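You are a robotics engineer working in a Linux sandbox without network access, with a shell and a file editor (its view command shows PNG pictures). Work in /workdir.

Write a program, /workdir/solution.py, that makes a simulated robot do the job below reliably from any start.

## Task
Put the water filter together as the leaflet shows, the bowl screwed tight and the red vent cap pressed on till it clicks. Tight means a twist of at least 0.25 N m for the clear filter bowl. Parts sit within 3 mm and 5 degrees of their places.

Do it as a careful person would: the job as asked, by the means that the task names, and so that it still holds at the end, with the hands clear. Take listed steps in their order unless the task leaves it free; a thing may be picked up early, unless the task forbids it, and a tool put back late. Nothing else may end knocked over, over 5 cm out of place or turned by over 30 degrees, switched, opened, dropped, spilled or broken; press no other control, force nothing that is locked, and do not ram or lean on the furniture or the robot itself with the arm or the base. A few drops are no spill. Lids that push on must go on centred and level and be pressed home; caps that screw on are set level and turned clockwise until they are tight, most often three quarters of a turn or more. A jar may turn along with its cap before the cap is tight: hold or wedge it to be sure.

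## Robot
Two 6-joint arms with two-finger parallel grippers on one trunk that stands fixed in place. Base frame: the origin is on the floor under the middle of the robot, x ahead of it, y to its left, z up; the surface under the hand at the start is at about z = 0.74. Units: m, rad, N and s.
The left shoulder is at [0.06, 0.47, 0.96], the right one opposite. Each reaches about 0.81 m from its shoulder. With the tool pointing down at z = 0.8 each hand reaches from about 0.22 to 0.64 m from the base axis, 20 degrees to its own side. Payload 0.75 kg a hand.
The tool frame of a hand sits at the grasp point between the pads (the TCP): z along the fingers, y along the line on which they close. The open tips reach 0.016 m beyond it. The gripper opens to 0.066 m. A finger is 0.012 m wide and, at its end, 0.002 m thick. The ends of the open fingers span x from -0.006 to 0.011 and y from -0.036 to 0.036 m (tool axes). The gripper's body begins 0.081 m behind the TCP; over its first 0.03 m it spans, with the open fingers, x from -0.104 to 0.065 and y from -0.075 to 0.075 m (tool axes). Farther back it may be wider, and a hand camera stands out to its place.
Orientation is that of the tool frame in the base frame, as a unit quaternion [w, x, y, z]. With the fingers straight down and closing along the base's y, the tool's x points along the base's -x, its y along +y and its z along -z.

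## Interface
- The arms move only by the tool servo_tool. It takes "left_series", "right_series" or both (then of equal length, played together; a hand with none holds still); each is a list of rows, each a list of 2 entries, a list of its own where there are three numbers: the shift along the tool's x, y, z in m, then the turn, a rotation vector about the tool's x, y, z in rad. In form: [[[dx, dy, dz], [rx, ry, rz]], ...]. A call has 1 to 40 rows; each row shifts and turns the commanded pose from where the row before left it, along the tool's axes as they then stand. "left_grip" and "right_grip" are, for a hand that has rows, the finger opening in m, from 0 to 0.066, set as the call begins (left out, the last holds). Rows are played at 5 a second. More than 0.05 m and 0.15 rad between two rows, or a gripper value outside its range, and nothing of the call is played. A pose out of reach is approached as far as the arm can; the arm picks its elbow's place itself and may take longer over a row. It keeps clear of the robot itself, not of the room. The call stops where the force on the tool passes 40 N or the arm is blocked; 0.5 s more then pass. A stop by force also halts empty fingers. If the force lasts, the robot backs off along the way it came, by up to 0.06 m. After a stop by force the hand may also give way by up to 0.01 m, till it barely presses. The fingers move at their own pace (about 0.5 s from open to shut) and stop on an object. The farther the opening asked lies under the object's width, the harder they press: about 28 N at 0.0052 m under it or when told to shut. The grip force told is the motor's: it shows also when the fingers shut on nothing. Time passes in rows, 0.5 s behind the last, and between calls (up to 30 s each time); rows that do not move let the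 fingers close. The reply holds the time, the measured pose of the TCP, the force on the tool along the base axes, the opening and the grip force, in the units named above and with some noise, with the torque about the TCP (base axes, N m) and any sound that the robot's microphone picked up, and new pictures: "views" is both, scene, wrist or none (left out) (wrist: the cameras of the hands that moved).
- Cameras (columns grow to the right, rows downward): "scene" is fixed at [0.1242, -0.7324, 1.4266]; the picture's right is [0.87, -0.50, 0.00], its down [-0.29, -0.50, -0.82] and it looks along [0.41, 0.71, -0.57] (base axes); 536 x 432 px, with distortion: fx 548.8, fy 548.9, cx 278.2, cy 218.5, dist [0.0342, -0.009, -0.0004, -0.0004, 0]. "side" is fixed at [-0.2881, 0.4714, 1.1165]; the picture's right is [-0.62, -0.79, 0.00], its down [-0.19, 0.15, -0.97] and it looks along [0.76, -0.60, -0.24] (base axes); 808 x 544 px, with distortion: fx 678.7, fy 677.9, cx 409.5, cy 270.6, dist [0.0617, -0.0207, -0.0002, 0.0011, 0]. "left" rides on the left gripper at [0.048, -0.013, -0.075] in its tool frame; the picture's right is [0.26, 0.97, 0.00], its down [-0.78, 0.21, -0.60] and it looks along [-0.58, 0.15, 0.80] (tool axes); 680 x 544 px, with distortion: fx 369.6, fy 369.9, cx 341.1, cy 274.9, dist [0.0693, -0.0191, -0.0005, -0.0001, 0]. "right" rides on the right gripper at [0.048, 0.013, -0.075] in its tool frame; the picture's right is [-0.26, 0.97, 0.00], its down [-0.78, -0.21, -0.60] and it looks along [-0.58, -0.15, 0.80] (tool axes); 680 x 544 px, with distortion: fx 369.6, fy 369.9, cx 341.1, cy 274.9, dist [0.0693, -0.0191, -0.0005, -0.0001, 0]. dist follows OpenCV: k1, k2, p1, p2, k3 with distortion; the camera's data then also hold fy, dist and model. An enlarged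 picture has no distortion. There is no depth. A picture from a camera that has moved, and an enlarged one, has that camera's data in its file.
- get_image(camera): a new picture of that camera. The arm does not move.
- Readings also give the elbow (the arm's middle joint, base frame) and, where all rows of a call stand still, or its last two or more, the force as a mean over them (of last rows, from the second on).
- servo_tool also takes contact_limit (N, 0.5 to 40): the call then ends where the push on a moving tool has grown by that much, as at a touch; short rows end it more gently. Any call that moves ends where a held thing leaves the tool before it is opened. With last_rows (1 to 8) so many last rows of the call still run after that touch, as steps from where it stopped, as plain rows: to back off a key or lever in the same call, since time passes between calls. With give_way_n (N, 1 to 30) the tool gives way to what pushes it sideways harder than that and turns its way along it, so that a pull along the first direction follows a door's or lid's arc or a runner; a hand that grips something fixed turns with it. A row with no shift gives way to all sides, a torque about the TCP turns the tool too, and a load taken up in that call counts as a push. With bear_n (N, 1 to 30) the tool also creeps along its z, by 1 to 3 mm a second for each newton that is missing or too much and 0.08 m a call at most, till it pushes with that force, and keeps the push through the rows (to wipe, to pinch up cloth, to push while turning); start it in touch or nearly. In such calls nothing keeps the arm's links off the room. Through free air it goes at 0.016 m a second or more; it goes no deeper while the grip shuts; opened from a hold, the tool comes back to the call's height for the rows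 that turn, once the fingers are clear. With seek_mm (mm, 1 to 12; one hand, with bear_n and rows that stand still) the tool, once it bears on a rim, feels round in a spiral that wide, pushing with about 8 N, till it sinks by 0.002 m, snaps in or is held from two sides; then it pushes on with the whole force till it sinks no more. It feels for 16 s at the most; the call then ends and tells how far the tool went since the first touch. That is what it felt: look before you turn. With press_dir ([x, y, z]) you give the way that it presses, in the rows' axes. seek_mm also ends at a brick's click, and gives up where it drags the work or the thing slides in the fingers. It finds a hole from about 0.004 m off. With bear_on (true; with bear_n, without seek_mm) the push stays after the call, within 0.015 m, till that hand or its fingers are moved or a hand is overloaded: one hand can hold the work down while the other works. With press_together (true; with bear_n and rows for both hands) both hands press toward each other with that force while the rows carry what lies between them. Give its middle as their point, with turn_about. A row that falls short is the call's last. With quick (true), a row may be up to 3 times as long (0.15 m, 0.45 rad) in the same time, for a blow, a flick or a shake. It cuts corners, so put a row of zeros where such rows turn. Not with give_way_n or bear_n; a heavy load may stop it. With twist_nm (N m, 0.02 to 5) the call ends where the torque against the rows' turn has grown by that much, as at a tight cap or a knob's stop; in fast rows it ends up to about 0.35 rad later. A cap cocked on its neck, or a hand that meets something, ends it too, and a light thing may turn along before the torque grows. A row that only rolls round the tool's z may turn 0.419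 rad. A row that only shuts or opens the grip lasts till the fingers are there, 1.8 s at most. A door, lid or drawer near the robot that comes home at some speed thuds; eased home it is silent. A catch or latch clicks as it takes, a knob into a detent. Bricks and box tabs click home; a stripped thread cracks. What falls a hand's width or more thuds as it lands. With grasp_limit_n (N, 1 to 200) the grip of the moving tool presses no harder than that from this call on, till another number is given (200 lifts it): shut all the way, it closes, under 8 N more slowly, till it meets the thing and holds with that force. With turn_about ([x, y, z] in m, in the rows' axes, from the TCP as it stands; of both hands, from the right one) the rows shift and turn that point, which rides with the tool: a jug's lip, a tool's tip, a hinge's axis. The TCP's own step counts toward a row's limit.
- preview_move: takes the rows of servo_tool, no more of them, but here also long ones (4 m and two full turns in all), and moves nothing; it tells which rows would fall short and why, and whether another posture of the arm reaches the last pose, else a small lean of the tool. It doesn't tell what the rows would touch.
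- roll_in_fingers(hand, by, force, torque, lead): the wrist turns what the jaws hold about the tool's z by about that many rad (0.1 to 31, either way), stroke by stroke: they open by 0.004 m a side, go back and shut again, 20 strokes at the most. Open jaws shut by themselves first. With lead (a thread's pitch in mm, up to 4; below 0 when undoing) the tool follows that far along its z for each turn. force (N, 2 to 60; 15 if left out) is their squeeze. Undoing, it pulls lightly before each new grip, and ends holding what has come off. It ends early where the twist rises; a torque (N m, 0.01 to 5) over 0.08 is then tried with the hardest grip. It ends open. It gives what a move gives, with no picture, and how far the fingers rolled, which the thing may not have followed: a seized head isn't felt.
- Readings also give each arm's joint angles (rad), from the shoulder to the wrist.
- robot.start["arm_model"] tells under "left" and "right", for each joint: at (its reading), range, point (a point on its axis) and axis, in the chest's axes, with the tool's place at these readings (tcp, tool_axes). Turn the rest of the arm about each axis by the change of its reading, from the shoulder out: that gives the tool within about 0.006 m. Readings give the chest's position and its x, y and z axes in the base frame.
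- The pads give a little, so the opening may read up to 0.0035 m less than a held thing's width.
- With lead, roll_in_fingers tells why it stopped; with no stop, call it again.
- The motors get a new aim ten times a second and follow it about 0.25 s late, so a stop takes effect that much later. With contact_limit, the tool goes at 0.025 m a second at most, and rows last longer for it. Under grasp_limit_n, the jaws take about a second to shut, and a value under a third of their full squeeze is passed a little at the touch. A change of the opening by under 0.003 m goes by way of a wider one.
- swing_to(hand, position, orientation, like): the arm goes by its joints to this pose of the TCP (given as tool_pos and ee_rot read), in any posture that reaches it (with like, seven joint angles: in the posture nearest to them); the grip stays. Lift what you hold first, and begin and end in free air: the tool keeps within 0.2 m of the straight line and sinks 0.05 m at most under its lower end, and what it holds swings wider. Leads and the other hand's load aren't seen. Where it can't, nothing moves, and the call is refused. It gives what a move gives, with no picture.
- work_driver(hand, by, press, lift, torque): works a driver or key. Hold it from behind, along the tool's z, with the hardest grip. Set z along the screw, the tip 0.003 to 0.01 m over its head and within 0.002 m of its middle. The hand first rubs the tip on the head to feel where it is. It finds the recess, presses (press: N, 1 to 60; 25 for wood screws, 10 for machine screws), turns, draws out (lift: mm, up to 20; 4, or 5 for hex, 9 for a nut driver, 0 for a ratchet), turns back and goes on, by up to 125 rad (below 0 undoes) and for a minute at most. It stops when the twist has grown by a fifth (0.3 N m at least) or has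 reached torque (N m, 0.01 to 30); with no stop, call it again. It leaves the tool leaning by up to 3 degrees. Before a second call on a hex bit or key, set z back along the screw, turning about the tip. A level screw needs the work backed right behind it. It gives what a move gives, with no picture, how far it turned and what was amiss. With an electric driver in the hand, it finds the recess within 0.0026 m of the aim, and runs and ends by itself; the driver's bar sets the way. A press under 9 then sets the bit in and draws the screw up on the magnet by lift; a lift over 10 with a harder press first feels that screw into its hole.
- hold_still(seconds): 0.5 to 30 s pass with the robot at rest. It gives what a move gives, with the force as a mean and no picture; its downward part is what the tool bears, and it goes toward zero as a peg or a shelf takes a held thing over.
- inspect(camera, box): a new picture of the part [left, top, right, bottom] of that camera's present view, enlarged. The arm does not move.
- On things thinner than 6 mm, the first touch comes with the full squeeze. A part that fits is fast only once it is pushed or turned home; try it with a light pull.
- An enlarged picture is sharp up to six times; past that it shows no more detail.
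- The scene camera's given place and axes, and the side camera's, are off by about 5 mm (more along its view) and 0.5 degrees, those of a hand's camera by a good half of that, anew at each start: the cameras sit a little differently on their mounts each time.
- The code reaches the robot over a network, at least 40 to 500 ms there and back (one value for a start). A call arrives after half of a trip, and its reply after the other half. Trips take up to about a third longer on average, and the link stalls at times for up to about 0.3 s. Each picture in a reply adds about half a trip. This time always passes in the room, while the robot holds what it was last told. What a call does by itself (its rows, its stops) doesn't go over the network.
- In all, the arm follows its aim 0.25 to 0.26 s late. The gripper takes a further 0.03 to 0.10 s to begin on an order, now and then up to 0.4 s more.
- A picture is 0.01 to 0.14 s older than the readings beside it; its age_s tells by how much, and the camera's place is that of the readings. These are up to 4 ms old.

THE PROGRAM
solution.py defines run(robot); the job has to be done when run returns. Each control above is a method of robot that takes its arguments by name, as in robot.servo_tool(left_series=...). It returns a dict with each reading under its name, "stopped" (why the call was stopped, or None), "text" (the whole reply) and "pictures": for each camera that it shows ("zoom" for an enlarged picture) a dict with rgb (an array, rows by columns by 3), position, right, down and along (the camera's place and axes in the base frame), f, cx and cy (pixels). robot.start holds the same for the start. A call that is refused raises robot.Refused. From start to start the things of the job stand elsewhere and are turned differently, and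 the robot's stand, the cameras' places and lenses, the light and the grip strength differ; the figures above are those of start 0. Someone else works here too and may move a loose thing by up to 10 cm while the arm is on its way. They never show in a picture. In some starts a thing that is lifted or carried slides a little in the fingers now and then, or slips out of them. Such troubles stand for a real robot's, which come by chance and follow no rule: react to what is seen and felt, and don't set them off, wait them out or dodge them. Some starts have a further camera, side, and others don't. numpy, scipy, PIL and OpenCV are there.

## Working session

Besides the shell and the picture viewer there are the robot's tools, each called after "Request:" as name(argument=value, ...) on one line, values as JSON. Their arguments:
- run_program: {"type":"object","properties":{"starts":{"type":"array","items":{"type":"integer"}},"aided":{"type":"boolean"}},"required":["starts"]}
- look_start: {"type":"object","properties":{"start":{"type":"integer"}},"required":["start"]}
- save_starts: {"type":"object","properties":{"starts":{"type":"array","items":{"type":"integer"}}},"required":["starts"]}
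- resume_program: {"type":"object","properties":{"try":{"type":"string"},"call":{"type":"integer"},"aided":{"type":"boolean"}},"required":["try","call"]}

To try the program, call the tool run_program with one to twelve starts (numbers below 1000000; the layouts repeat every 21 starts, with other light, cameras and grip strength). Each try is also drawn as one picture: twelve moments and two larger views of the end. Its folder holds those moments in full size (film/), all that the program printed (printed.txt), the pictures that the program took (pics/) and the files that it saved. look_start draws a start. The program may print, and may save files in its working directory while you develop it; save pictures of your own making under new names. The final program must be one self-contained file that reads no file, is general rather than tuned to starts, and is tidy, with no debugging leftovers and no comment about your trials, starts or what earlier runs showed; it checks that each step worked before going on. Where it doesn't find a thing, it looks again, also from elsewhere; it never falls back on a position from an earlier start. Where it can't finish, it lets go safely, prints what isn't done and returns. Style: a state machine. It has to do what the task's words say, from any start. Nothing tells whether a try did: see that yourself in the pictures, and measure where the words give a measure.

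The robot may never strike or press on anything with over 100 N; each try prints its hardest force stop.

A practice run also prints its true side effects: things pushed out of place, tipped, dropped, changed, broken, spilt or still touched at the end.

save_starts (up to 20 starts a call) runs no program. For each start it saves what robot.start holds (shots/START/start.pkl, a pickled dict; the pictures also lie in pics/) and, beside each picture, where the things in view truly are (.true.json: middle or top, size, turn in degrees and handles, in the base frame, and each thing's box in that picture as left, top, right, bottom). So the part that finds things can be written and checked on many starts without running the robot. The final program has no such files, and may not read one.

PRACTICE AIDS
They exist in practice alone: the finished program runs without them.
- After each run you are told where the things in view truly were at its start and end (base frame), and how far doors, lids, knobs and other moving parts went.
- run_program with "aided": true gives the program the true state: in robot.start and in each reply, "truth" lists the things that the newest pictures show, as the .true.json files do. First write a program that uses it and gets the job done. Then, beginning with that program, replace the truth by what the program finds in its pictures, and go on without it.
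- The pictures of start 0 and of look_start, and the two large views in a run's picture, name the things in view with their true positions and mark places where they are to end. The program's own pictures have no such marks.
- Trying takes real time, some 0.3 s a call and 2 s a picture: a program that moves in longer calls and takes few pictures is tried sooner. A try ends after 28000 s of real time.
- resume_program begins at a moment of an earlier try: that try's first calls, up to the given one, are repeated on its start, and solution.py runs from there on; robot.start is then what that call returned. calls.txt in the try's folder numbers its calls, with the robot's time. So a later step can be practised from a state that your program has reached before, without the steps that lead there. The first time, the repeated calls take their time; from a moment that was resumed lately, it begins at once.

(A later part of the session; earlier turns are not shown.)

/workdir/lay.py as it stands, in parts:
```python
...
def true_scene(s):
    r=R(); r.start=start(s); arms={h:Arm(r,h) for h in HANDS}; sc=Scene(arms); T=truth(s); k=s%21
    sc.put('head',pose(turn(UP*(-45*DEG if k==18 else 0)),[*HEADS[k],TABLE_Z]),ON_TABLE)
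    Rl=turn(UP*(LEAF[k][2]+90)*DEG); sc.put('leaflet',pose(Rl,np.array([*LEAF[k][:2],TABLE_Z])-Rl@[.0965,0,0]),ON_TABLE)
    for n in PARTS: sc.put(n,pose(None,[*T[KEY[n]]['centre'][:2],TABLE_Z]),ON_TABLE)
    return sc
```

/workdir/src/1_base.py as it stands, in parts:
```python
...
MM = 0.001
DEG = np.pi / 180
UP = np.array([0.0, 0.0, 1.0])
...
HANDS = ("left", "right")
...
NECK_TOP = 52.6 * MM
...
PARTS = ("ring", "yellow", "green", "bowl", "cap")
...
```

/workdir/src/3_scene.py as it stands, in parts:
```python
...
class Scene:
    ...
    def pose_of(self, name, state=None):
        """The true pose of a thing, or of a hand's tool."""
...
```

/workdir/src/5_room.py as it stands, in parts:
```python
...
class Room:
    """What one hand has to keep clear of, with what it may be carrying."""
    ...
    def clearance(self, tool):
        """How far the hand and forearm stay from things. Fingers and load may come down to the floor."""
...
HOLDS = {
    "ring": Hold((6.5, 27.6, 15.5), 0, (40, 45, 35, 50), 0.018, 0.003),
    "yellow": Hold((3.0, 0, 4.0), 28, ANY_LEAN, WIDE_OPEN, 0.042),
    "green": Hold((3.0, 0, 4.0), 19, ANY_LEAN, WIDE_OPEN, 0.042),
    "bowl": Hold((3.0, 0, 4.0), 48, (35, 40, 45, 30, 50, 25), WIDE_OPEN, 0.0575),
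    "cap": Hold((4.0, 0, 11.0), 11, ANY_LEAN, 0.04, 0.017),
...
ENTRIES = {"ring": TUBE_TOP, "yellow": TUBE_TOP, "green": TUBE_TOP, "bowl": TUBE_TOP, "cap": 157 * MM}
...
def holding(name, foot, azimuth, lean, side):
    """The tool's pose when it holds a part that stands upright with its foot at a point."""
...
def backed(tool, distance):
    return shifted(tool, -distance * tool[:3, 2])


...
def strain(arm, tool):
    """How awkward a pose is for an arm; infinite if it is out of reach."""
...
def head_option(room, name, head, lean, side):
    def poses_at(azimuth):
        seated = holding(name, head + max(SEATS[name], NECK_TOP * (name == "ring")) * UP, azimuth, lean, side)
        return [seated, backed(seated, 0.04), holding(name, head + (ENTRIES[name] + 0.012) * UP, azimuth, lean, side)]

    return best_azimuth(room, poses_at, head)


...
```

```bash
cd /workdir; cat src/5_room.py src/6_cell.py
```

```text
# ---------------------------------------------------------------- room to move

def span(x, y, z):
    """The corners of a box, from its ranges in mm."""
    return MM * np.array([[a, b, c] for a in x for b in y for c in z], float)


@lru_cache(maxsize=None)
def hand_pieces(hand, opening_mm):
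    """The hand in its tool frame: two fingers, then rails, camera, bracket and body."""
    camera = -13 if hand == "left" else 13
    boxes = [((-26, 26), (-75, 75), (-104, -77)), ((36, 66), (camera - 16, camera + 16), (-100, -72)),
             ((-106, -58), (-24, 24), (-150, -96)), ((-58, -30), (-14, 14), (-145, -112)),
             ((-34, 34), (-34, 34), (-228, -80))]
    return [Piece(finger(side, opening_mm * MM, True)) for side in (-1, 1)] + [Piece(span(*box)) for box in boxes]


@lru_cache(maxsize=None)
def skin(name):
    """Points all over the surface of a thing."""
    def wall(radius, low, high):
        return lathe([(radius, z) for z in np.linspace(low, high, 2 + int((high - low) / 9))], 8 + int(radius / 1.6))

    def grid(x, y, z):
        return MM * np.stack(np.meshgrid(x, y, z), -1).reshape(-1, 3)

    shape = SHAPES[name]
    if name == "leaflet":
        points = grid([0], np.linspace(-210, 210, 22), np.linspace(0, 265, 14))
        return points + points[:, 2:] * [LEAFLET_LEAN / shape.height, 0, 0]
    if name == "head":
        return np.vstack([grid(np.linspace(-37, 37, 13), np.linspace(-50, 50, 17), [14, 29]), wall(25, 38, 53),
                          wall(5, 53, 137), grid([-60, -50, 50, 60], [-11, 0, 11], [5])])
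    if name == "bowl":
        return np.vstack([wall(29.6, 0, 108), wall(16, 108, 108), wall(4, 112, 118)])
    return wall(shape.radius / MM, 0, shape.height / MM)


PLATFORM_EDGE = np.array([[x, y, 0.83] for x in (0.14, 0.19) for y in np.arange(-0.34, 0.35, 0.03)])


def gap_to(pieces, frame, points):
    """A lower bound on the distance from convex pieces at a pose to a set of points."""
    local = apply(inverse(frame), points[np.linalg.norm(points - frame[:3, 3], axis=1) < 0.28])
    if not len(local):
        return 0.05
    return min(float((local @ piece.planes[:, :3].T + piece.planes[:, 3]).max(1).min()) for piece in pieces)


def lowest(pieces, frame):
    return min(float(apply(frame, piece.points)[:, 2].min()) for piece in pieces)


def gap_to_line(first, last, points):
    share = np.clip((points - first) @ (last - first) / norm(last - first) ** 2, 0, 1)
    return float(np.linalg.norm(points - first - share[:, None] * (last - first), axis=1).min())


class Room:
    """What one hand has to keep clear of, with what it may be carrying."""

    def __init__(self, scene, hand, opening, ignore=(), other_arm=True, floor=0.0):
        self.arm = scene.arms[hand]
        self.pieces = list(hand_pieces(hand, round(opening / MM)))
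        clouds = [PLATFORM_EDGE]
        for name in set(scene.anchors) - set(ignore):
            if scene.parent(name) == hand:
                self.pieces.append(Piece(apply(scene.local(name), skin(name))))
            else:
                clouds.append(apply(scene.pose_of(name), skin(name)))
        self.points = np.vstack(clouds)
        self.above_floor = self.points[self.points[:, 2] > floor]
        self.other = next(arm for arm in scene.arms.values() if arm is not self.arm) if other_arm else None

    def clearance(self, tool):
        """How far the hand and forearm stay from things. Fingers and load may come down to the floor."""
        joints = self.arm.chain(self.arm.solve(tool))[1]
        body = self.pieces[2:7]
        gaps = [gap_to(self.pieces[:2] + self.pieces[7:], tool, self.above_floor),
                gap_to(body, tool, self.points), lowest(body, tool) - TABLE_Z,
                gap_to_line(joints[2], joints[3], self.points) - 0.04]
        if self.other:
            other_tool, other_joints, _ = self.other.chain(self.other.joints)
            line = np.vstack([np.linspace(other_joints[2], other_joints[3], 8), np.linspace(other_joints[3], other_tool[:3, 3], 6)])
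            gaps += [gap_to_line(joints[2], joints[3], line) - 0.11, gap_to_line(joints[3], tool[:3, 3], line) - 0.15]
        return min(gaps)


# ---------------------------------------------------------------- choosing a hold

@dataclass
class Hold:
    """How a part is taken: the point of the jaws that lies on its axis and how high up that is (mm),
    the leans to choose from (degrees), and the opening before and during the hold."""
    pad: tuple
    height: float
    leans: tuple
    opening: float
    width: float


ANY_LEAN = (30, 35, 25, 40, 45, 50, 20, 15)
HOLDS = {
    "ring": Hold((6.5, 27.6, 15.5), 0, (40, 45, 35, 50), 0.018, 0.003),
    "yellow": Hold((3.0, 0, 4.0), 28, ANY_LEAN, WIDE_OPEN, 0.042),
    "green": Hold((3.0, 0, 4.0), 19, ANY_LEAN, WIDE_OPEN, 0.042),
    "bowl": Hold((3.0, 0, 4.0), 48, (35, 40, 45, 30, 50, 25), WIDE_OPEN, 0.0575),
    "cap": Hold((4.0, 0, 11.0), 11, ANY_LEAN, 0.04, 0.017),
}

# Heights of a part's foot over the head's base: at home, and where it passes the top of the assembly.
SEATS = {"ring": BLOCK_TOP, "yellow": NECK_TOP, "green": NECK_TOP + 48 * MM, "bowl": 38.5 * MM, "cap": 146.9 * MM}
ENTRIES = {"ring": TUBE_TOP, "yellow": TUBE_TOP, "green": TUBE_TOP, "bowl": TUBE_TOP, "cap": 157 * MM}
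THREAD_START, THREAD_PITCH = 47 * MM, 3 * MM
TIP_CLEARANCE = 3.0 * MM


def holding(name, foot, azimuth, lean, side):
    """The tool's pose when it holds a part that stands upright with its foot at a point."""
    hold = HOLDS[name]
    rotation = leaning(azimuth, lean)
    pad = rotation @ (MM * np.array(hold.pad) * [1, side, 1])
    below = pad[2] - (finger(1, 0, False) @ rotation[2]).min()
    return pose(rotation, foot + max(hold.height * MM, below + TIP_CLEARANCE) * UP - pad)


def sides_of(name):
    """The ring is taken by its wall, so that it stays round, and may then lie to either side."""
    return (1, -1) if HOLDS[name].pad[1] else (1,)


def backed(tool, distance):
    return shifted(tool, -distance * tool[:3, 2])


def standing_off(name, tool):
    """The pose from which a hand looks at a part before it comes down on it."""
    rise = TABLE_Z + SHAPES[name].height + 0.03 - tool[2, 3]
    return backed(tool, max(rise / -tool[2, 2], 0.06))


def strain(arm, tool):
    """How awkward a pose is for an arm; infinite if it is out of reach."""
    joints = arm.solve(tool)
    stretch = arm.stretch(tool)
    if stretch > 0.985 or arm.margin(joints) < 0.08:
        return np.inf
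    return 4 * ramp(stretch, 0.93, 0.985) ** 2 + 3 * ramp(-abs(joints[4]), -0.3, -0.1) + 0.2 * abs(joints[3])


def crowding(clearance):
    return np.inf if clearance < 0.5 * MM else 6 * ramp(-clearance, -0.016, -0.0005) ** 2


def best_azimuth(room, poses_at, place):
    """The cost and azimuth of the easiest way to go through some poses, which depend on the azimuth."""
    reach = place - room.arm.shoulder
    best = np.inf, None
    for offset in sorted(np.arange(-105, 106, 7.5) * DEG, key=abs):
        azimuth = np.arctan2(reach[1], reach[0]) + offset
        poses = poses_at(azimuth)
        cost = 0.6 * abs(offset) + max(strain(room.arm, tool) for tool in poses)
        if cost < best[0]:
            cost += crowding(min(room.clearance(tool) for tool in poses))
            best = min(best, (cost, azimuth), key=lambda option: option[0])
    return best


@dataclass
class Plan:
    """One carry of a part: to the head, or to a spot on the table."""
    cost: float
    name: str
    hand: str
    lean: float
    side: int
    pick_azimuth: float
    place_azimuth: float
    spot: np.ndarray = None


NO_PLAN = Plan(np.inf, None, None, 0.0, 0, 0.0, 0.0)


def table_option(room, name, foot, lean, side):
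    def poses_at(azimuth):
        tool = holding(name, foot, azimuth, lean, side)
        return [tool, backed(tool, 0.015), backed(tool, 0.035), standing_off(name, tool), shifted(tool, 0.03 * UP)]

    return best_azimuth(room, poses_at, foot)


def head_option(room, name, head, lean, side):
    def poses_at(azimuth):
        seated = holding(name, head + max(SEATS[name], NECK_TOP * (name == "ring")) * UP, azimuth, lean, side)
        return [seated, backed(seated, 0.04), holding(name, head + (ENTRIES[name] + 0.012) * UP, azimuth, lean, side)]

    return best_azimuth(room, poses_at, head)


def plan_direct(scene, name, foot):
    """The easiest way for one hand to take a part from a place on the table to the head."""
    plans = []
    head = scene.pose_of("head")[:3, 3]
    for hand in HANDS:
        room = Room(scene, hand, HOLDS[name].opening, [name], other_arm=False)
        over_head = Room(scene, hand, HOLDS[name].opening, [name], other_arm=False, floor=head[2] + max(SEATS[name], NECK_TOP) + 3 * MM)
        for (rank, lean), side in product(enumerate(np.array(HOLDS[name].leans) * DEG), sides_of(name)):
            place_cost, place_azimuth = head_option(over_head, name, head, lean, side)
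            if place_cost < np.inf:
                pick_cost, pick_azimuth = table_option(room, name, foot, lean, side)
                plans.append(Plan(0.2 * rank + pick_cost + 1.5 * place_cost, name, hand, lean, side, pick_azimuth, place_azimuth))
    return min(plans, key=lambda plan: plan.cost, default=NO_PLAN)


def free_spots(scene, name):
    """A few open places on the table that both hands reach, the most open first."""
    places = table_grid(0.02, (0.32, 0.47, -0.2, 0.21))
    others = np.vstack([apply(scene.pose_of(other), skin(other))[::3] for other in scene.anchors if other != name])
    openness = np.linalg.norm(places[:, None, :2] - others[:, :2], axis=2).min(1) - SHAPES[name].radius
    score = np.minimum(openness, 0.07) - 0.1 * np.linalg.norm(places[:, :2] - [0.39, 0.0], axis=1)
    spots = []
    while len(spots) < 4 and openness[score.argmax()] > 0.025 and score.max() > -1:
        spots.append(places[score.argmax()])
        score[np.linalg.norm(places - spots[-1], axis=1) < 0.07] = -1
    return spots


def table_holds(scene, name):
    """Every way to take a part off the table: the room, lean and side, with the cost and the azimuth."""
    foot = scene.pose_of(name)[:3, 3]
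    holds = []
    for hand in HANDS:
        room = Room(scene, hand, HOLDS[name].opening, [name], other_arm=False)
        for lean, side in product(np.arange(65 if name == "bowl" else 50, 19, -5) * DEG, sides_of(name)):
            holds.append((room, lean, side, *table_option(room, name, foot, lean, side)))
    return sorted(holds, key=lambda hold: hold[3])


def plan_relay(scene, name):
    """The easiest way to take a part to a free spot on the table, from which it can go on to the head."""
    best = NO_PLAN
    holds = table_holds(scene, name)
    for spot in free_spots(scene, name):
        onward = plan_direct(scene, name, spot).cost
        for room, lean, side, pick_cost, pick_azimuth in holds:
            if onward + pick_cost < best.cost:
                place_cost, place_azimuth = table_option(room, name, spot, lean, side)
                plan = Plan(onward + pick_cost + place_cost, name, room.arm.hand, lean, side, pick_azimuth, place_azimuth, spot)
                best = min(best, plan, key=lambda option: option.cost)
    return best


def plan_carry(scene, name):
    """Plan to take a part to the head or, where that is awkward, first to a better spot."""
    direct = plan_direct(scene, name, scene.pose_of(name)[:3, 3])
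    relay = plan_relay(scene, name) if direct.cost > 5 else NO_PLAN
    return relay if relay.cost + 3 < direct.cost else direct


def plan_next(scene, to_do):
    """Plan the next part's carry. First move a later part that it would shut in, or that is in its way."""
    name = to_do[0]
    later = [other for other in to_do[1:] if other in scene.anchors]

    def near(first, second):
        return norm((scene.pose_of(first) - scene.pose_of(second))[:2, 3]) < 0.18

    afterward = scene.copy()
    afterward.put(name, pose(None, SEATS[name] * UP), ON_HEAD, "head")
    for other in later:
        if near(other, "head") and table_holds(afterward, other)[0][3] > table_holds(scene, other)[0][3] + 2.5:
            relay = plan_relay(scene, other)
            if relay.cost < np.inf:
                return relay
    plan = plan_carry(scene, name)
    for other in later:
        if plan.cost > 7 and (near(other, name) or near(other, "head")):
            without = scene.copy()
            without.forget(other)
            if plan_carry(without, name).cost < plan.cost - 3:
                relay = plan_relay(scene, other)
                if relay.cost < plan.cost + 2:
                    return relay
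    return plan


def plan_strokes(scene):
    """The hand, the lean, and the first and last azimuth of the longest easy stroke round the bowl on its neck."""
    foot = scene.pose_of("bowl")[:3, 3]
    best = 0.0, None
    for hand in HANDS:
        room = Room(scene, hand, WIDE_OPEN, PARTS[:4], other_arm=False)
        reach = foot - room.arm.shoulder
        azimuths = np.arctan2(reach[1], reach[0]) + np.arange(40, -41, -5) * DEG
        for lean in np.arange(20, 61, 5) * DEG:
            tools = [holding("bowl", foot, azimuth, lean, 1) for azimuth in azimuths]
            costs = np.array([strain(room.arm, tool) + crowding(room.clearance(tool)) for tool in tools])
            for first, last in product(range(len(tools)), repeat=2):
                if first < last:
                    worth = (azimuths[first] - azimuths[last]) / (1 + 0.6 * costs[first:last + 1].max() + abs(lean - 35 * DEG))
                    best = max(best, (worth, (hand, lean, azimuths[first], azimuths[last])), key=lambda option: option[0])
    return best[1]


# ---------------------------------------------------------------- looking and moving

class Trouble(Exception):
    """A step did not go as expected."""


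class Cell:
    """The robot at its table: it looks, moves, and keeps the scene up to date."""

    def __init__(self, robot):
        self.robot = robot
        self.arms = {hand: Arm(robot, hand) for hand in HANDS}
        self.scene = Scene(self.arms)
        self.casts = {}
        self.first_views = [self.view(camera, picture) for camera, picture in robot.start["pictures"].items()]
        for view in self.first_views:
            if view.camera in HANDS:
                self.scene.observe_fingers(view)

    def view(self, camera, picture):
        arm = self.arms.get(camera)
        view = View(camera, picture, arm and arm.joints, self.casts.get(camera))
        self.casts[camera] = view.cast
        if arm:
            arm.note_camera(view)
        return view

    def look(self, camera):
        if camera in HANDS:
            reply = self.arms[camera].play([self.arms[camera].command], views="wrist")
        else:
            reply = self.robot.get_image(camera=camera)
        return self.view(camera, reply["pictures"][camera])

    def look_all(self):
        return [self.look(camera) for camera in self.casts]

    def move(self, hand, *goals, step=0.012, **options):
        """Take the tool straight through some true poses."""
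        arm = self.arms[hand]
        path = [arm.joints]
        for goal in goals:
            path += path[-1:] + arm.path(path[-1], self.scene.reading_for(hand, goal, path[-1]), step)
        return arm.follow(path[2:], **options)

    def miss(self, hand, goal, point=(0.0, 0.0, 0.0)):
        """How far a point of the tool is from where it should be; height counts half."""
        tool = self.scene.pose_of(hand)
        shift = (apply(tool, np.array(point)) - apply(goal, np.array(point))) * [1, 1, 0.5]
        return max(norm(shift), 0.03 * norm(turn_vector(tool[:3, :3].T @ goal[:3, :3])))

    def settle(self, hand, goal, tolerance, point=(0.0, 0.0, 0.0), tries=5):
        """Take the tool to a true pose in free air. Small corrections need a run-up from above."""
        arm = self.arms[hand]
        if not arm.synced:
            arm.sync()
        for _ in range(tries):
            miss = self.miss(hand, goal, point)
            if miss < tolerance:
                return
            aim = shifted(goal, arm.bias)
            run_up = [shifted(aim, 7 * MM * UP)] if miss < 4 * MM else []
            if self.move(hand, *run_up, aim, step=np.clip(miss / 5, 0.003, 0.012))["stopped"]:
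                raise Trouble("the %s hand was stopped on its way" % hand)
            error = apply(goal, np.array(point)) - apply(self.scene.pose_of(hand), np.array(point))
            arm.bias = np.clip(arm.bias + 0.5 * error, -5 * MM, 5 * MM)
        if self.miss(hand, goal, point) > tolerance + 2 * MM:
            raise Trouble("the %s hand does not come to its place" % hand)

    def routes(self, hand, goal):
        """Lists of poses by way of which the tool might go to a goal, the shortest first."""
        arm = self.arms[hand]
        start = self.scene.pose_of(hand)

        def raised(tool, height, back=0.0):
            inward = unit((arm.shoulder - tool[:3, 3]) * [1, 1, 0])
            tool = shifted(tool, max(height - tool[2, 3], 0.0) * UP + back * inward)
            while arm.stretch(tool) > 0.975:
                tool = shifted(tool, 0.004 * inward)
            return tool

        yield [goal]
        for back in (0.0, 0.06, 0.13):
            for height in (0.80, 0.85, 0.90, 0.94, 0.99, 1.04):
                first, last = raised(start, height, back), raised(goal, height, back)
                yield [first, goal]
                yield [last, goal]
                yield [first, last, goal]

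    def travel(self, hand, goal, opening=None):
        """Take the tool to a true pose by a way that keeps clear of everything."""
        arm = self.arms[hand]
        if not arm.synced:
            arm.sync()
        room = Room(self.scene, hand, max(arm.opening, opening or 0.0))
        ends = [(tool[:3, 3], room.clearance(tool)) for tool in (self.scene.pose_of(hand), goal)]
        best = -np.inf, None
        for route in self.routes(hand, goal):
            path, worst = [arm.joints], 0.0
            for target in route:
                path += arm.path(path[-1], self.scene.reading_for(hand, target, path[-1]), 0.015)
            for joints in path[1:-1]:
                tool = self.scene.tool_at(hand, joints)
                wanted = min([0.025] + [gap - MM + 0.2 * norm(tool[:3, 3] - place) for place, gap in ends])
                worst = min(worst, room.clearance(tool) - wanted, 0.99 - arm.stretch(arm.chain(joints)[0]))
                if worst < best[0]:
                    break
            best = max(best, (worst, route), key=lambda option: option[0])
            if worst == 0.0:
                break
        if best[0] < -0.02:
            raise Trouble("there is no free way for the %s hand" % hand)
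        reply = self.move(hand, *best[1], step=0.03, **({} if opening is None else {hand + "_grip": opening}))
        arm.bias = np.zeros(3)
        if reply["stopped"] or self.miss(hand, goal) > 0.03:
            raise Trouble("the %s hand was stopped on its way" % hand)

    def sweep(self, hand, goals, **options):
        """Take the tool through close true poses without a pause."""
        arm = self.arms[hand]
        path = [arm.joints]
        for goal in goals:
            path.append(self.scene.reading_for(hand, goal, path[-1]))
        return arm.follow(path[1:], **options)

    def park(self, hand):
        """Take a hand out of the way, to where its camera sees the table."""
        side = self.arms[hand].side
        goal = pose(leaning(-side * 35 * DEG, 10 * DEG), [0.33, side * 0.33, 1.0])
        if self.miss(hand, goal) > 0.03:
            self.travel(hand, goal)
```

```bash
cd /workdir; cat src/7_job.py src/debug.py; cat t11.py lay.py build.sh
```

```text
# ---------------------------------------------------------------- the job

# Where else a hand's camera looks for a missing thing: x, y to its own side, z, azimuth and lean.
LOOKOUTS = [(0.28, 0.20, 1.02, 0, -15), (0.44, 0.30, 0.99, -65, 10), (0.30, 0.34, 1.0, 20, 0), (0.40, 0.14, 1.02, -10, 5)]
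MOVED_ON_TABLE = np.array([0.0, 0.0, 0.0, 0.008, 0.008, 0.0])
SLID_IN_HAND = np.array([0.12, 0.12, 0.0, 0.003, 0.003, 0.005])
STOP_TWIST, PROOF_TWIST = 0.4, 0.6
MOST_SETBACKS = 14


class Job:
    """The state machine. Each state is a method that does one step, checks it and returns the next state."""

    def __init__(self, robot):
        self.cell = Cell(robot)
        self.scene = self.cell.scene
        self.to_do = list(PARTS)
        self.plan = NO_PLAN

    def run(self):
        state, setbacks = self.begin, 0
        while state:
            try:
                state = state()
            except (Trouble, self.cell.robot.Refused) as trouble:
                print("Setback: %s." % trouble)
                setbacks += 1
                state = self.recover if setbacks < MOST_SETBACKS else self.give_up

    # -------- what the states share

    @property
    def arm(self):
        return self.cell.arms[self.plan.hand]

    @property
    def tool(self):
        return self.scene.pose_of(self.plan.hand)

    @property
    def title(self):
        return SHAPES[self.plan.name].title

    def holds_part(self):
        width = HOLDS[self.plan.name].width
        return abs(self.arm.opening - width) < min(0.5 * width, 0.005)

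    def on_head(self, name):
        """The pose of a part in the head's frame."""
        return inverse(self.scene.pose_of("head")) @ self.scene.pose_of(name)

    def carrying(self, foot, azimuth=None):
        """The tool's pose that stands the held part upright with its foot at a point."""
        local = self.scene.local(self.plan.name)
        rotation = leaning(self.plan.place_azimuth if azimuth is None else azimuth, self.plan.lean)
        rotation = turn_between(rotation @ local[:3, 2], self.scene.pose_of("head")[:3, 2]) @ rotation
        return pose(rotation, foot - rotation @ local[:3, 3])

    def over_head(self, height, back=0.0):
        return self.carrying(apply(self.scene.pose_of("head"), height * UP) - back * heading(self.plan.place_azimuth))

    def hover(self, height, tolerance, back=0.0):
        self.cell.settle(self.plan.hand, self.over_head(height, back), tolerance, self.scene.local(self.plan.name)[:3, 3])

    def look_at_head(self, hand):
        """Take a picture with a hand's camera, and refine where that hand is from the assembly in it."""
        view = self.cell.look(hand)
        fitted = [name for name in PARTS if name not in self.to_do]
        for name in ["head"] + (["bowl"] if "bowl" in fitted else fitted[1:]):
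            self.scene.observe(view, name, surprise=4.0)
        return view

    def look_at_load(self):
        """Check that the part is still held, and see how it sits in the fingers."""
        view = self.look_at_head(self.plan.hand)
        if not self.holds_part():
            raise Trouble("the %s has slipped out of the fingers" % self.title)
        self.scene.loosen(self.plan.name, 0.25 * IN_HAND)
        if not self.scene.track(view, self.plan.name, SLID_IN_HAND):
            raise Trouble("the %s is not seen where it was taken" % self.title)

    def let_go(self, frame, sigma, parent=None):
        """Open the fingers, note where the part was left, and draw the hand back."""
        name = self.plan.name
        self.arm.follow([self.arm.joints], **{self.plan.hand + "_grip": HOLDS[name].opening})
        self.arm.grip(HOLDS[name].opening)
        self.scene.put(name, frame, sigma, parent)
        self.cell.move(self.plan.hand, backed(self.tool, 0.08 if name == "bowl" else 0.06))

    def take_in(self, views):
        """Bring the head and the loose parts up to date with some views. Returns what is missing."""
        for name in ["head"] + self.to_do:
            known = name in self.scene.anchors
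            if known and (any([self.scene.observe(view, name) for view in views]) or name == "head"):
                continue
            last_seen = self.scene.pose_of(name) if known else None
            if find_upright(self.scene, views, name):
                for view in views:
                    self.scene.observe(view, name)
            elif known:
                self.scene.put(name, last_seen, ON_TABLE)
        return [name for name in ["head"] + self.to_do if name not in self.scene.anchors]

    # -------- finding and choosing

    def begin(self):
        for hand in HANDS:
            self.cell.park(hand)
        views = self.cell.first_views + [self.cell.look(hand) for hand in HANDS]
        find_leaflet(self.scene, views)
        return self.search if self.take_in(views) else self.choose

    def survey(self):
        return self.search if self.take_in(self.cell.look_all()) else self.choose

    def search(self):
        """Look from other places until nothing is missing."""
        for (x, y, z, azimuth, lean), hand in product(LOOKOUTS, HANDS):
            arm = self.cell.arms[hand]
            goal = pose(leaning(arm.side * azimuth * DEG, lean * DEG), [x, arm.side * y, z])
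            self.cell.park(other_hand(hand))
            if strain(arm, goal) < np.inf and Room(self.scene, hand, WIDE_OPEN).clearance(goal) > 0.02:
                self.cell.travel(hand, goal, WIDE_OPEN)
                if not self.take_in([self.cell.look(hand), self.cell.look("scene")]):
                    break
        for name in ("head", self.to_do[0]):
            if name not in self.scene.anchors:
                raise Trouble("the %s is not to be seen" % SHAPES[name].title)
        return self.choose

    def choose(self):
        plan = plan_next(self.scene, self.to_do)
        if plan.cost == np.inf:
            name = self.to_do[0]
            self.scene.forget(name)
            raise Trouble("no hand can get at the %s" % SHAPES[name].title)
        self.plan = plan
        return self.approach

    # -------- taking and carrying

    def approach(self):
        """Bring the open fingers round the part, looking at it on the way."""
        name, hand = self.plan.name, self.plan.hand
        planned = self.scene.pose_of(name)[:3, 3]

        def grasp():
            return holding(name, self.scene.pose_of(name)[:3, 3], self.plan.pick_azimuth, self.plan.lean, self.plan.side)

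        def look():
            if not self.scene.track(self.look_at_head(hand), name, MOVED_ON_TABLE):
                self.scene.forget(name)
                raise Trouble("the %s is not where it was" % self.title)
            if norm(self.scene.pose_of(name)[:3, 3] - planned) > 0.015:
                raise Trouble("the %s stands elsewhere than was planned for" % self.title)

        self.cell.park(other_hand(hand))
        self.cell.travel(hand, standing_off(name, grasp()), HOLDS[name].opening)
        self.scene.loosen(name, 0.15 * MOVED_ON_TABLE)
        look()
        self.cell.settle(hand, backed(grasp(), 0.085 if name == "bowl" else 0.03), 2 * MM)
        look()
        self.cell.settle(hand, grasp(), 1.3 * MM)
        return self.lift

    def lift(self):
        name, hand = self.plan.name, self.plan.hand
        self.arm.grip(0.0)
        self.arm.sounds.clear()
        if not self.holds_part():
            raise Trouble("the fingers did not close on the %s" % self.title)
        self.scene.put(name, inverse(self.tool) @ self.scene.pose_of(name), IN_HAND * [1, 1, 1, 2, 2, 2] if name == "ring" else IN_HAND, hand)
        self.cell.move(hand, shifted(self.tool, 0.03 * UP))
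        self.look_at_load()
        return self.carry if self.plan.spot is None else self.set_down

    def set_down(self):
        """Stand the held part on its spot on the table."""
        name, hand, spot = self.plan.name, self.plan.hand, self.plan.spot
        self.cell.travel(hand, self.carrying(spot + 0.03 * UP))
        self.look_at_load()
        self.cell.settle(hand, self.carrying(spot + 0.008 * UP), 2 * MM)
        self.cell.move(hand, shifted(self.carrying(spot - 0.002 * UP), self.arm.bias), step=0.003)
        self.let_go(pose(None, [*self.scene.pose_of(name)[:2, 3], TABLE_Z]), 0.3 * ON_TABLE)
        if not self.scene.track(self.cell.look(hand), name, MOVED_ON_TABLE):
            self.scene.forget(name)
        return self.survey

    def carry(self):
        """Bring the held part over the assembly, and line it up by what the hand's camera sees of both."""
        top = ENTRIES[self.plan.name]
        self.cell.travel(self.plan.hand, self.over_head(top + 0.014, 0.07))
        self.look_at_load()
        self.hover(top + 0.014, 3 * MM, 0.03)
        self.look_at_load()
        self.hover(top + 0.01, 1.5 * MM)
        self.look_at_load()
        return {"ring": self.fit_ring, "bowl": self.fit_bowl, "cap": self.fit_cap}.get(self.plan.name, self.fit_cartridge)

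    # -------- fitting

    def enter(self, top, depth, needed):
        """Lower the held part over something that ends at a height.

        Each landing on the rim rules out a patch of places for the opening; the next try aims at the likeliest one left.
        """
        name, hand = self.plan.name, self.plan.hand
        axes = about_z(self.plan.place_azimuth)[:, :2]
        offsets = MM * np.stack(np.meshgrid(*[np.arange(-4, 4.1, 0.25)] * 2), -1)
        belief = (1 + ((offsets / [1.2 * MM, 0.8 * MM]) ** 2).sum(-1) / 4) ** -3
        self.hover(top + 0.006, 0.9 * MM)
        for _ in range(14):
            aim = offsets.reshape(-1, 2)[cv2.GaussianBlur(belief, (0, 0), 3).argmax()]
            shift = self.arm.bias + axes @ aim
            self.cell.move(hand, shifted(self.over_head(top + 0.01), shift), shifted(self.over_head(top - depth), shift), step=0.003)
            self.look_at_load()
            landed = axes.T @ (self.scene.pose_of(name)[:3, 3] - apply(self.scene.pose_of("head"), top * UP))
            if self.on_head(name)[2, 3] < top - needed and norm(landed) < (1.2 * MM if name == "ring" else 4 * MM):
                return
            belief *= 1 - 0.85 * np.exp(-(np.linalg.norm(offsets - landed, axis=-1) / MM) ** 4)
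            self.arm.bias = np.clip(self.arm.bias + 0.4 * axes @ (aim - landed), -5 * MM, 5 * MM)
        raise Trouble("the %s does not go on" % self.title)

    def leave_on_head(self, height):
        self.let_go(pose(None, height * UP), np.array([0.03, 0.03, 1e-4, 0.001, 0.001, 0.003]), "head")

    def seen_at(self, height):
        """Whether the hand's camera shows the part level on the head at a height. If so, it is noted there."""
        name = self.plan.name
        if not self.scene.observe(self.look_at_head(self.plan.hand), name):
            return False
        frame = self.on_head(name)
        if norm(frame[:3, 3] - height * UP) > 2.5 * MM or tilt_of(frame) > 4 * DEG:
            return False
        self.scene.put(name, pose(None, height * UP), ON_HEAD, "head")
        return True

    def fit_ring(self):
        """The finger inside the ring stops on the neck, so the ring drops the rest of the way."""
        self.hover(NECK_TOP + 0.01, 1.5 * MM)
        self.look_at_load()
        self.enter(NECK_TOP, 0.004, 0.0013)
        self.leave_on_head(SEATS["ring"])
        return self.check

    def fit_cartridge(self):
        seat = SEATS[self.plan.name]
        self.enter(TUBE_TOP, 0.009, 0.0035)
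        self.cell.move(self.plan.hand, shifted(self.over_head(seat - 0.002), self.arm.bias), step=0.006)
        self.leave_on_head(seat)
        return self.check

    def fit_bowl(self):
        self.hover(TUBE_TOP - 0.002, 1.2 * MM)
        self.hover(NECK_TOP + 0.012, 1.5 * MM)
        self.look_at_load()
        self.enter(NECK_TOP, 0.009, 0.004)
        self.leave_on_head(THREAD_START)
        if not self.seen_at(THREAD_START):
            raise Trouble("the bowl does not sit level on the neck")
        return self.screw

    def stroke(self, angle, step, twist):
        """Turn the gripped bowl clockwise. Returns how far it went, and whether the twist stopped it."""
        start, axis = self.tool, self.scene.pose_of("head")[:3, 3]
        shares = np.linspace(0, 1, int(angle / step) + 2)[1:]
        goals = [shifted(about(axis, about_z(-share * angle)) @ start, -0.003 * min(3 * share, 1) * UP) for share in shares]
        reply = self.cell.sweep(self.plan.hand, goals, twist_nm=twist)
        return -turn_vector(self.tool[:3, :3] @ start[:3, :3].T)[2], "torque" in (reply["stopped"] or "")

    def screw(self):
        """Turn the bowl stroke by stroke, until it stands against a twist well above the one asked for."""
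        strokes = plan_strokes(self.scene)
        if strokes is None:
            raise Trouble("no hand can turn the bowl")
        hand, lean, first, last = strokes
        self.plan = Plan(0.0, "bowl", hand, lean, 1, first, last)
        whole_way = 2 * np.pi * (THREAD_START - SEATS["bowl"]) / THREAD_PITCH

        def grasp(azimuth):
            height = max(THREAD_START - THREAD_PITCH * turned / (2 * np.pi), SEATS["bowl"])
            return holding("bowl", apply(self.scene.pose_of("head"), height * UP), azimuth, lean, 1)

        turned, azimuth = 0.0, (first + last) / 2
        self.cell.park(other_hand(hand))
        self.cell.travel(hand, backed(grasp(azimuth), 0.08), WIDE_OPEN)
        self.scene.observe(self.look_at_head(hand), "bowl", surprise=4.0)
        self.cell.settle(hand, grasp(azimuth), 1.5 * MM)
        while turned < 1.7 * whole_way:
            self.cell.sweep(hand, [grasp(a) for a in np.linspace(azimuth, first, int((first - azimuth) / (6 * DEG)) + 2)])
            self.arm.grip(0.0)
            if not self.holds_part():
                raise Trouble("the fingers did not close on the bowl")
            went, stopped = self.stroke(first - last, 4 * DEG, STOP_TWIST)
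            if stopped:
                further, stopped = self.stroke(12 * DEG, 2 * DEG, PROOF_TWIST)
                went, stopped = went + further, stopped and further < 4 * DEG
            turned, azimuth = turned + went, first - went
            if stopped:
                self.leave_on_head(SEATS["bowl"])
                return self.check
            self.arm.grip(WIDE_OPEN)
        raise Trouble("the bowl turns without getting tight")

    def snapped(self):
        """Whether the cap was heard to snap on, and has not been heard to pop off since."""
        heard = " ".join(self.arm.sounds)
        return max(heard.rfind("snap"), heard.rfind("click")) > heard.rfind("pop")

    def fit_cap(self):
        self.enter(ENTRIES["cap"], 0.007, 0.003)
        if not self.snapped():
            self.cell.move(self.plan.hand, shifted(self.over_head(SEATS["cap"] - 0.002), self.arm.bias), step=0.003)
        for force in (5, 8, 12, 16, 21):
            if not self.snapped():
                self.arm.push(force)
        if not self.snapped():
            raise Trouble("the cap does not click")
        self.arm.push(1.0, **{self.plan.hand + "_grip": HOLDS["cap"].opening})
        self.leave_on_head(SEATS["cap"])
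        if not self.snapped():
            raise Trouble("the cap has come off again")
        return self.check

    def check(self):
        """See that the part just left on the head is at home."""
        if not self.seen_at(SEATS[self.plan.name]):
            raise Trouble("the %s is not seen in its place" % self.title)
        self.to_do.remove(self.plan.name)
        print("Fitted: %s." % self.title)
        return self.survey if self.to_do else self.finish

    # -------- setbacks and the end

    def recover(self):
        return self.give_up

    def finish(self):
        for hand in HANDS:
            self.cell.park(hand)
        print("The filter is put together.")

    def give_up(self):
        print("Not done: %s." % ", ".join(SHAPES[name].title for name in self.to_do))


def run(robot):
    Job(robot).run()


# ================================================================ DEV LAYER
import pickle, time
np.set_printoptions(precision=4, suppress=True, linewidth=200)
DBG = dict(n=0, robot=None, calls=0, clock=0, truth={}, draw=True, log=[])
TKEY = dict(ring='black', yellow='yellow', green='green', bowl='clear', cap='red')


def say(*a):
    print('[%3d %5.1f]' % (DBG['calls'], DBG['clock']), *a, flush=True)


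class Spy:
    def __init__(self, robot):
        self._r = robot; self.start = robot.start; self.Refused = robot.Refused; self._note(robot.start)

    def _note(self, reply):
        DBG['clock'] = reply.get('clock', DBG['clock'])
        for t in reply.get('truth') or []:
            if isinstance(t, dict): DBG['truth'][t['name'].split()[0]] = dict(t, call=DBG['calls'])

    def __getattr__(self, name):
        f = getattr(self._r, name)
        def call(**kw):
            r = f(**kw); DBG['calls'] += 1; self._note(r); DBG['last'] = r
            extra = [l for l in r['text'].split('\n') if not l.startswith(('clock', 'left_', 'right_', 'chest', 'truth', 'left joints allow', 'right joints allow', 'stops so far'))]
            if name not in ('get_image', 'inspect') and (r['stopped'] or any(extra)): say('   !!', name, r['stopped'], extra)
            return r
        return call


_measure, _accept, _observe = Scene.measure, Scene.accept, Scene.observe


def dbg_draw(scene, view, name, pieces, before, ok, text):
    im = view.rgb.astype(np.uint8)[:, :, ::-1].copy()
    pieces = pieces or (BOWL_ON_HEAD if (name, scene.parent(name)) == ('bowl', 'head') else SHAPES[name].pieces)
    others, masks = ([], []) if name in HANDS else (scene.surroundings(view, name), scene.finger_masks(view))
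    pts = []
    for frame, col in ((before, (0, 160, 255)), (scene.relative(view, name, scene.state), (0, 255, 0) if ok else (0, 0, 255))):
        for o in trace(view, pieces, frame, others, masks):
            for p in o.pixels[::2]: cv2.circle(im, (int(p[0] * 8), int(p[1] * 8)), 6, col, -1, cv2.LINE_AA, 3); pts.append(p)
    if not pts: return
    if view.camera in HANDS: im = im[::-1, ::-1].copy()
    cv2.putText(im, text, (4, 16), 0, .5, (255, 255, 255), 3); cv2.putText(im, text, (4, 16), 0, .5, (0, 0, 0), 1)
    DBG['n'] += 1
    cv2.imwrite('d%03d_%03d_%s_%s.jpg' % (DBG['calls'], DBG['n'], view.camera, name), im, [1, 85])


def observe(self, view, name, *a, **kw):
    before = self.relative(view, name, self.state); got = []
    def spy(s, *b, **k):
        r = _measure(s, *b, **k); got.append(r); return r
    Scene.measure = spy
    try: ok = _observe(self, view, name, *a, **kw)
    finally: Scene.measure = _measure
    if got and got[0]:
        f = got[0][0]
        text = '%s %s%s %s sup %.2f n %d sur %.1f d(mm) %s rot %.1f' % (name, view.camera, '*' if not view.dist.any() else '', 'ok' if ok else 'NO', f.support, f.count, f.surprise, np.round(f.change[3:] / MM, 1), norm(f.change[:2]) / DEG)
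        say('     obs', text)
        if DBG['draw']: dbg_draw(self, view, name, kw.get('pieces') or (a[0] if len(a) > 0 else None), before, ok, text)
    return ok


Scene.observe = observe


def report(cell, name):
    P = cell.scene.pose_of(name); c = apply(P, np.array([0, 0, SHAPES[name].height / 2])); t = DBG['truth'].get(TKEY.get(name))
    s = '%s est %s tilt %.1f' % (name, np.round(c / MM, 1), tilt_of(P) / DEG)
    if 'head' in cell.scene.anchors and name != 'head': s += ' foot-head %s' % np.round((P[:3, 3] - cell.scene.pose_of('head')[:3, 3]) / MM, 1)
    if t: s += ' | true(%d) %s tilt %s yaw %s' % (t['call'], np.round(np.array(t['centre']) / MM), t['tilt'], t['yaw'])
    say('  >>', s)


_move = Cell.move


def move(self, hand, *goals, **kw):
    r = _move(self, hand, *goals, **kw); goal = goals[-1]; T = self.scene.pose_of(hand); arm = self.arms[hand]
    say('   mv', hand, 'to', np.round(goal[:3, 3] / MM), 'err', np.round((T[:3, 3] - goal[:3, 3]) / MM, 1), 'deg', np.round(turn_vector(T[:3, :3] @ goal[:3, :3].T) / DEG, 1),
        'b', np.round(arm.bias / MM, 1), 'F', np.round(arm.force).astype(int), 'M', np.round(arm.torque, 2), 'op %.1f/%.0f' % (arm.opening / MM, arm.squeeze))
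    return r


Cell.move = move
_travel = Cell.travel


def travel(self, hand, goal, *a, **kw):
    t = time.process_time(); r = _travel(self, hand, goal, *a, **kw); T = self.scene.pose_of(hand); arm = self.arms[hand]
    say('   travel', hand, 'q', np.round(arm.joints, 2), 'op %.1f' % (arm.opening / MM), 'cpu %.1f' % (time.process_time() - t))
    return r


Cell.travel = travel
_fit_outline = fit_outline


def measure(self, view, name, pieces=None, *a, **kw):
    r = _measure0(self, view, name, pieces, *a, **kw)
    if r and name not in HANDS and not pieces:
        DBG['log'].append(('fit', DBG['calls'], view.camera, float(view.rgb[::3, ::3].sum(dtype=float)), view.cast, name, self.relative(view, name, self.state), r[2],
                           {o: self.relative(view, o, self.state) for o in self.anchors if o != name}, self.finger_masks(view), r[0].support, r[0].change))
    return r


_measure0 = _measure; _measure = Scene.measure = measure
_run = globals().get('run')


def _state(n):
    f = getattr(Job, n)
    def g(self, *a, **k):
        p = self.plan; t = time.process_time()
        if n in STATES:
            say('STATE', n, p.name, p.hand, ('cost %.1f lean %d side %d az %d %d spot %s' % (p.cost, round(p.lean / DEG), p.side, p.pick_azimuth / DEG, p.place_azimuth / DEG, p.spot)) if n == 'approach' else '')
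            keep(self.cell, '%03d_%s' % (DBG['calls'], n), job={k: vars(v) if isinstance(v, Plan) else v for k, v in vars(self).items() if k not in ('cell', 'scene')}, state=n)
        try: r = f(self, *a, **k)
        except Trouble as e:
            if n in STATES: say('TROUBLE in', n, e)
            raise
        if n in ('look_at_load', 'seen_at', 'approach') and p.name in self.scene.anchors: report(self.cell, p.name)
        if n == 'take_in':
            for o in self.to_do:
                if o in self.scene.anchors: report(self.cell, o)
            say('missing', r, 'cpu %.1f' % (time.process_time() - t))
        if n == 'stroke': say('stroke', round(a[0] / DEG), 'went', round(r[0] / DEG, 1), r[1], 'M', self.arm.torque, 'F', self.arm.force, 'op', self.arm.opening, 'q', np.round(self.arm.joints, 2))
        if n == 'choose': say('cpu %.1f' % (time.process_time() - t))
        return r
    setattr(Job, n, g)


import inspect as _inspect, re as _re
STATES = [n for n, f in vars(Job).items() if callable(f) and n in 'begin survey search choose approach lift set_down carry fit_ring fit_cartridge fit_bowl fit_cap screw check recover finish give_up'.split() + globals().get('MORE_STATES', [])]
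for _n in STATES + ['look_at_load', 'seen_at', 'take_in', 'stroke']: _state(_n)


def resume(robot, path, state=None):
    cell, extra = restore(robot, path); job = Job.__new__(Job); vars(job).update(extra['job']); job.plan = Plan(**job.plan); job.cell, job.scene = cell, cell.scene
    job.begin = getattr(job, state or extra['state'])
    return job


def keep(cell, tag, **extra):
    d = dict(scene={k: v for k, v in vars(cell.scene).items() if k != 'arms'}, casts=cell.casts, arms={h: {k: v for k, v in vars(a).items() if k != 'robot'} for h, a in cell.arms.items()},
             extra={k: vars(v) if isinstance(v, Plan) else v for k, v in extra.items()}, calls=DBG['calls'])
    pickle.dump(d, open('keep_%s.pkl' % tag, 'wb'))


def restore(robot, path):
    d = pickle.load(open(path, 'rb')); cell = Cell.__new__(Cell); cell.robot = robot; cell.casts = d['casts']; cell.arms = {}
    for h in HANDS: a = cell.arms[h] = Arm.__new__(Arm); vars(a).update(d['arms'][h]); a.robot = robot
    cell.scene = Scene.__new__(Scene); vars(cell.scene).update(d['scene']); cell.scene.arms = cell.arms; DBG['calls'] = d['calls']
    return cell, d['extra']


def run(robot):
    try: (globals().get('experiment') or _run)(Spy(robot))
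    finally: pickle.dump(DBG['log'], open('log.pkl', 'wb'))
from lay import *
import time
for s in range(21):
    sc=true_scene(s); todo=list(PARTS); out=[]; t=time.process_time()
    for k in range(10):
        if not todo: break
        p=plan_next(sc,todo)
        if p.name is None: out.append('%s NONE'%todo[0]); p.name=todo[0]; 
        else: out.append('%s%s %s%d/%d %.1f'%(p.name[0],'*' if p.spot is not None else '',p.hand[0],round(p.lean/DEG),p.pick_azimuth/DEG,p.cost))
        if p.spot is not None: sc.put(p.name,pose(None,p.spot),ON_TABLE)
        else:
            sc.put(p.name,pose(None,SEATS[p.name]*UP),ON_HEAD,'head'); todo.remove(p.name)
            if p.name=='bowl': st=plan_strokes(sc); out.append('[%s %d %d]'%(st[0][0],round(st[1]/DEG),round((st[2]-st[3])/DEG)))
        NO_PLAN.name=None
    print(s,' | '.join(out),'cpu %.0f'%(time.process_time()-t),flush=True)
from dev import *
KEY=dict(ring='black',yellow='yellow',green='green',bowl='clear',cap='red')
HEADS=[(.52,-.05),(.52,-.05),(.52,-.05),(.52,-.05),(.57,0),(.52,-.05),(.57,-.1),(.52,-.05),(.52,0),(.57,.05),(.52,0),(.52,.05),(.52,.05),(.52,.15),(.52,-.05),(.52,-.05),(.52,.05),(.52,-.05),(.475,-.262),(.52,.05),(.52,.05)]
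LEAF=[(.766,-.115,-81),(.758,-.082,-95),(.722,-.088,-85),(.795,-.078,-97),(.813,.101,-75),(.737,-.159,-98),(.797,.01,-96),(.768,.087,-71),(.784,-.012,-91),(.816,.017,-92),(.777,-.008,-95),(.69,-.06,-98),(.783,-.015,-99),(.765,.094,-90),(.676,-.13,-98),(.763,-.022,-85),(.751,.003,-100),(.749,-.088,-111),(.671,-.428,-149),(.792,.031,-101),(.703,.138,-91)]
exec(''.join(open(f).read() for f in sorted(glob.glob('src/[1-5]_*.py'))))
class R: pass
def true_scene(s):
    r=R(); r.start=start(s); arms={h:Arm(r,h) for h in HANDS}; sc=Scene(arms); T=truth(s); k=s%21
    sc.put('head',pose(turn(UP*(-45*DEG if k==18 else 0)),[*HEADS[k],TABLE_Z]),ON_TABLE)
    Rl=turn(UP*(LEAF[k][2]+90)*DEG); sc.put('leaflet',pose(Rl,np.array([*LEAF[k][:2],TABLE_Z])-Rl@[.0965,0,0]),ON_TABLE)
    for n in PARTS: sc.put(n,pose(None,[*T[KEY[n]]['centre'][:2],TABLE_Z]),ON_TABLE)
    return sc
#!/bin/sh
# ./build.sh        -> final solution.py ; ./build.sh dev [exp.py] -> with debug layer
cd /workdir; cat src/[1-9]_*.py > solution.py
[ "$1" = dev ] && cat src/debug.py $2 >> solution.py
python3 -m py_compile solution.py && wc -l solution.py
```

```bash
cd /workdir; ./build.sh dev; cat > t15.py <<'E'
from lay import *
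import time
sc=true_scene(13)
for n in PARTS: print(n, sc.pose_of(n)[:3,3])
todo=list(PARTS)
head=sc.pose_of('head')[:3,3]
for s in (1,13):
  sc=true_scene(s); head=sc.pose_of('head')[:3,3]
  for hand in HANDS:
    name='ring'
    room=Room(sc,hand,HOLDS[name].opening,[name],other_arm=False,floor=head[2]+NECK_TOP+3*MM)
    for lean in (35,40,45,50):
        for side in (1,-1):
            c,az=head_option(room,name,head,lean*DEG,side)
            if az is None: print(s,hand,lean,side,c); continue
            seated=holding(name,head+NECK_TOP*UP,az,lean*DEG,side)
            ps=[seated,backed(seated,.04),holding(name,head+(ENTRIES[name]+.012)*UP,az,lean*DEG,side)]
            print(s,hand,lean,side,'%.1f'%c,round(az/DEG),[round(room.clearance(p)/MM,1) for p in ps],[round(strain(room.arm,p),1) for p in ps])
E
OMP_NUM_THREADS=1 python3 t15.py
```

```text
1909 solution.py
ring [0.422 0.238 0.74 ]
yellow [0.451 0.022 0.74 ]
green [0.55  0.324 0.74 ]
bowl [ 0.583 -0.17   0.74 ]
cap [0.614 0.096 0.74 ]
1 left 35 1 inf
1 left 35 -1 inf
1 left 40 1 5.7 -49 [1.2, 16.0, 15.4] [np.float64(0.0), np.float64(0.0), np.float64(0.2)]
1 left 40 -1 5.7 -26 [1.6, 15.9, 15.4] [np.float64(0.1), np.float64(0.1), np.float64(0.3)]
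1 left 45 1 4.3 -41 [3.1, 17.5, 15.1] [np.float64(0.1), np.float64(0.1), np.float64(0.1)]
1 left 45 -1 4.3 -56 [3.1, 17.5, 15.1] [np.float64(0.1), np.float64(0.1), np.float64(0.1)]
1 left 50 1 3.9 -86 [4.5, 19.1, 14.5] [np.float64(0.2), np.float64(0.2), np.float64(0.2)]
1 left 50 -1 3.9 -11 [4.5, 19.2, 14.5] [np.float64(0.2), np.float64(0.2), np.float64(0.2)]
1 right 35 1 inf
1 right 35 -1 inf
1 right 40 1 5.4 57 [1.7, 16.0, 15.4] [np.float64(0.1), np.float64(0.1), np.float64(0.1)]
1 right 40 -1 5.6 35 [1.3, 15.6, 15.3] [np.float64(0.1), np.float64(0.1), np.float64(0.1)]
1 right 45 1 4.5 57 [3.1, 17.4, 15.1] [np.float64(0.2), np.float64(0.2), np.float64(0.1)]
1 right 45 -1 4.6 27 [2.9, 17.7, 14.9] [np.float64(0.2), np.float64(0.2), np.float64(0.1)]
1 right 50 1 3.9 12 [4.5, 19.1, 14.5] [np.float64(0.3), np.float64(0.3), np.float64(0.2)]
1 right 50 -1 3.8 20 [4.5, 19.0, 14.5] [np.float64(0.3), np.float64(0.3), np.float64(0.2)]
13 left 35 1 inf
13 left 35 -1 inf
13 left 40 1 5.7 -12 [1.4, 16.3, 15.4] [np.float64(0.2), np.float64(0.2), np.float64(0.1)]
13 left 40 -1 5.6 -57 [1.7, 16.0, 15.4] [np.float64(0.2), np.float64(0.2), np.float64(0.1)]
13 left 45 1 4.7 -12 [3.0, 17.6, 15.0] [np.float64(0.3), np.float64(0.3), np.float64(0.2)]
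13 left 45 -1 4.7 -57 [3.1, 17.5, 15.1] [np.float64(0.3), np.float64(0.3), np.float64(0.2)]
13 left 50 1 3.7 -20 [4.5, 19.0, 14.5] [np.float64(0.2), np.float64(0.3), np.float64(0.2)]
13 left 50 -1 3.8 -12 [4.5, 19.1, 14.5] [np.float64(0.2), np.float64(0.3), np.float64(0.3)]
13 right 35 1 inf
13 right 35 -1 inf
13 right 40 1 inf
13 right 40 -1 inf
13 right 45 1 inf
13 right 45 -1 inf
13 right 50 1 inf
13 right 50 -1 inf
```

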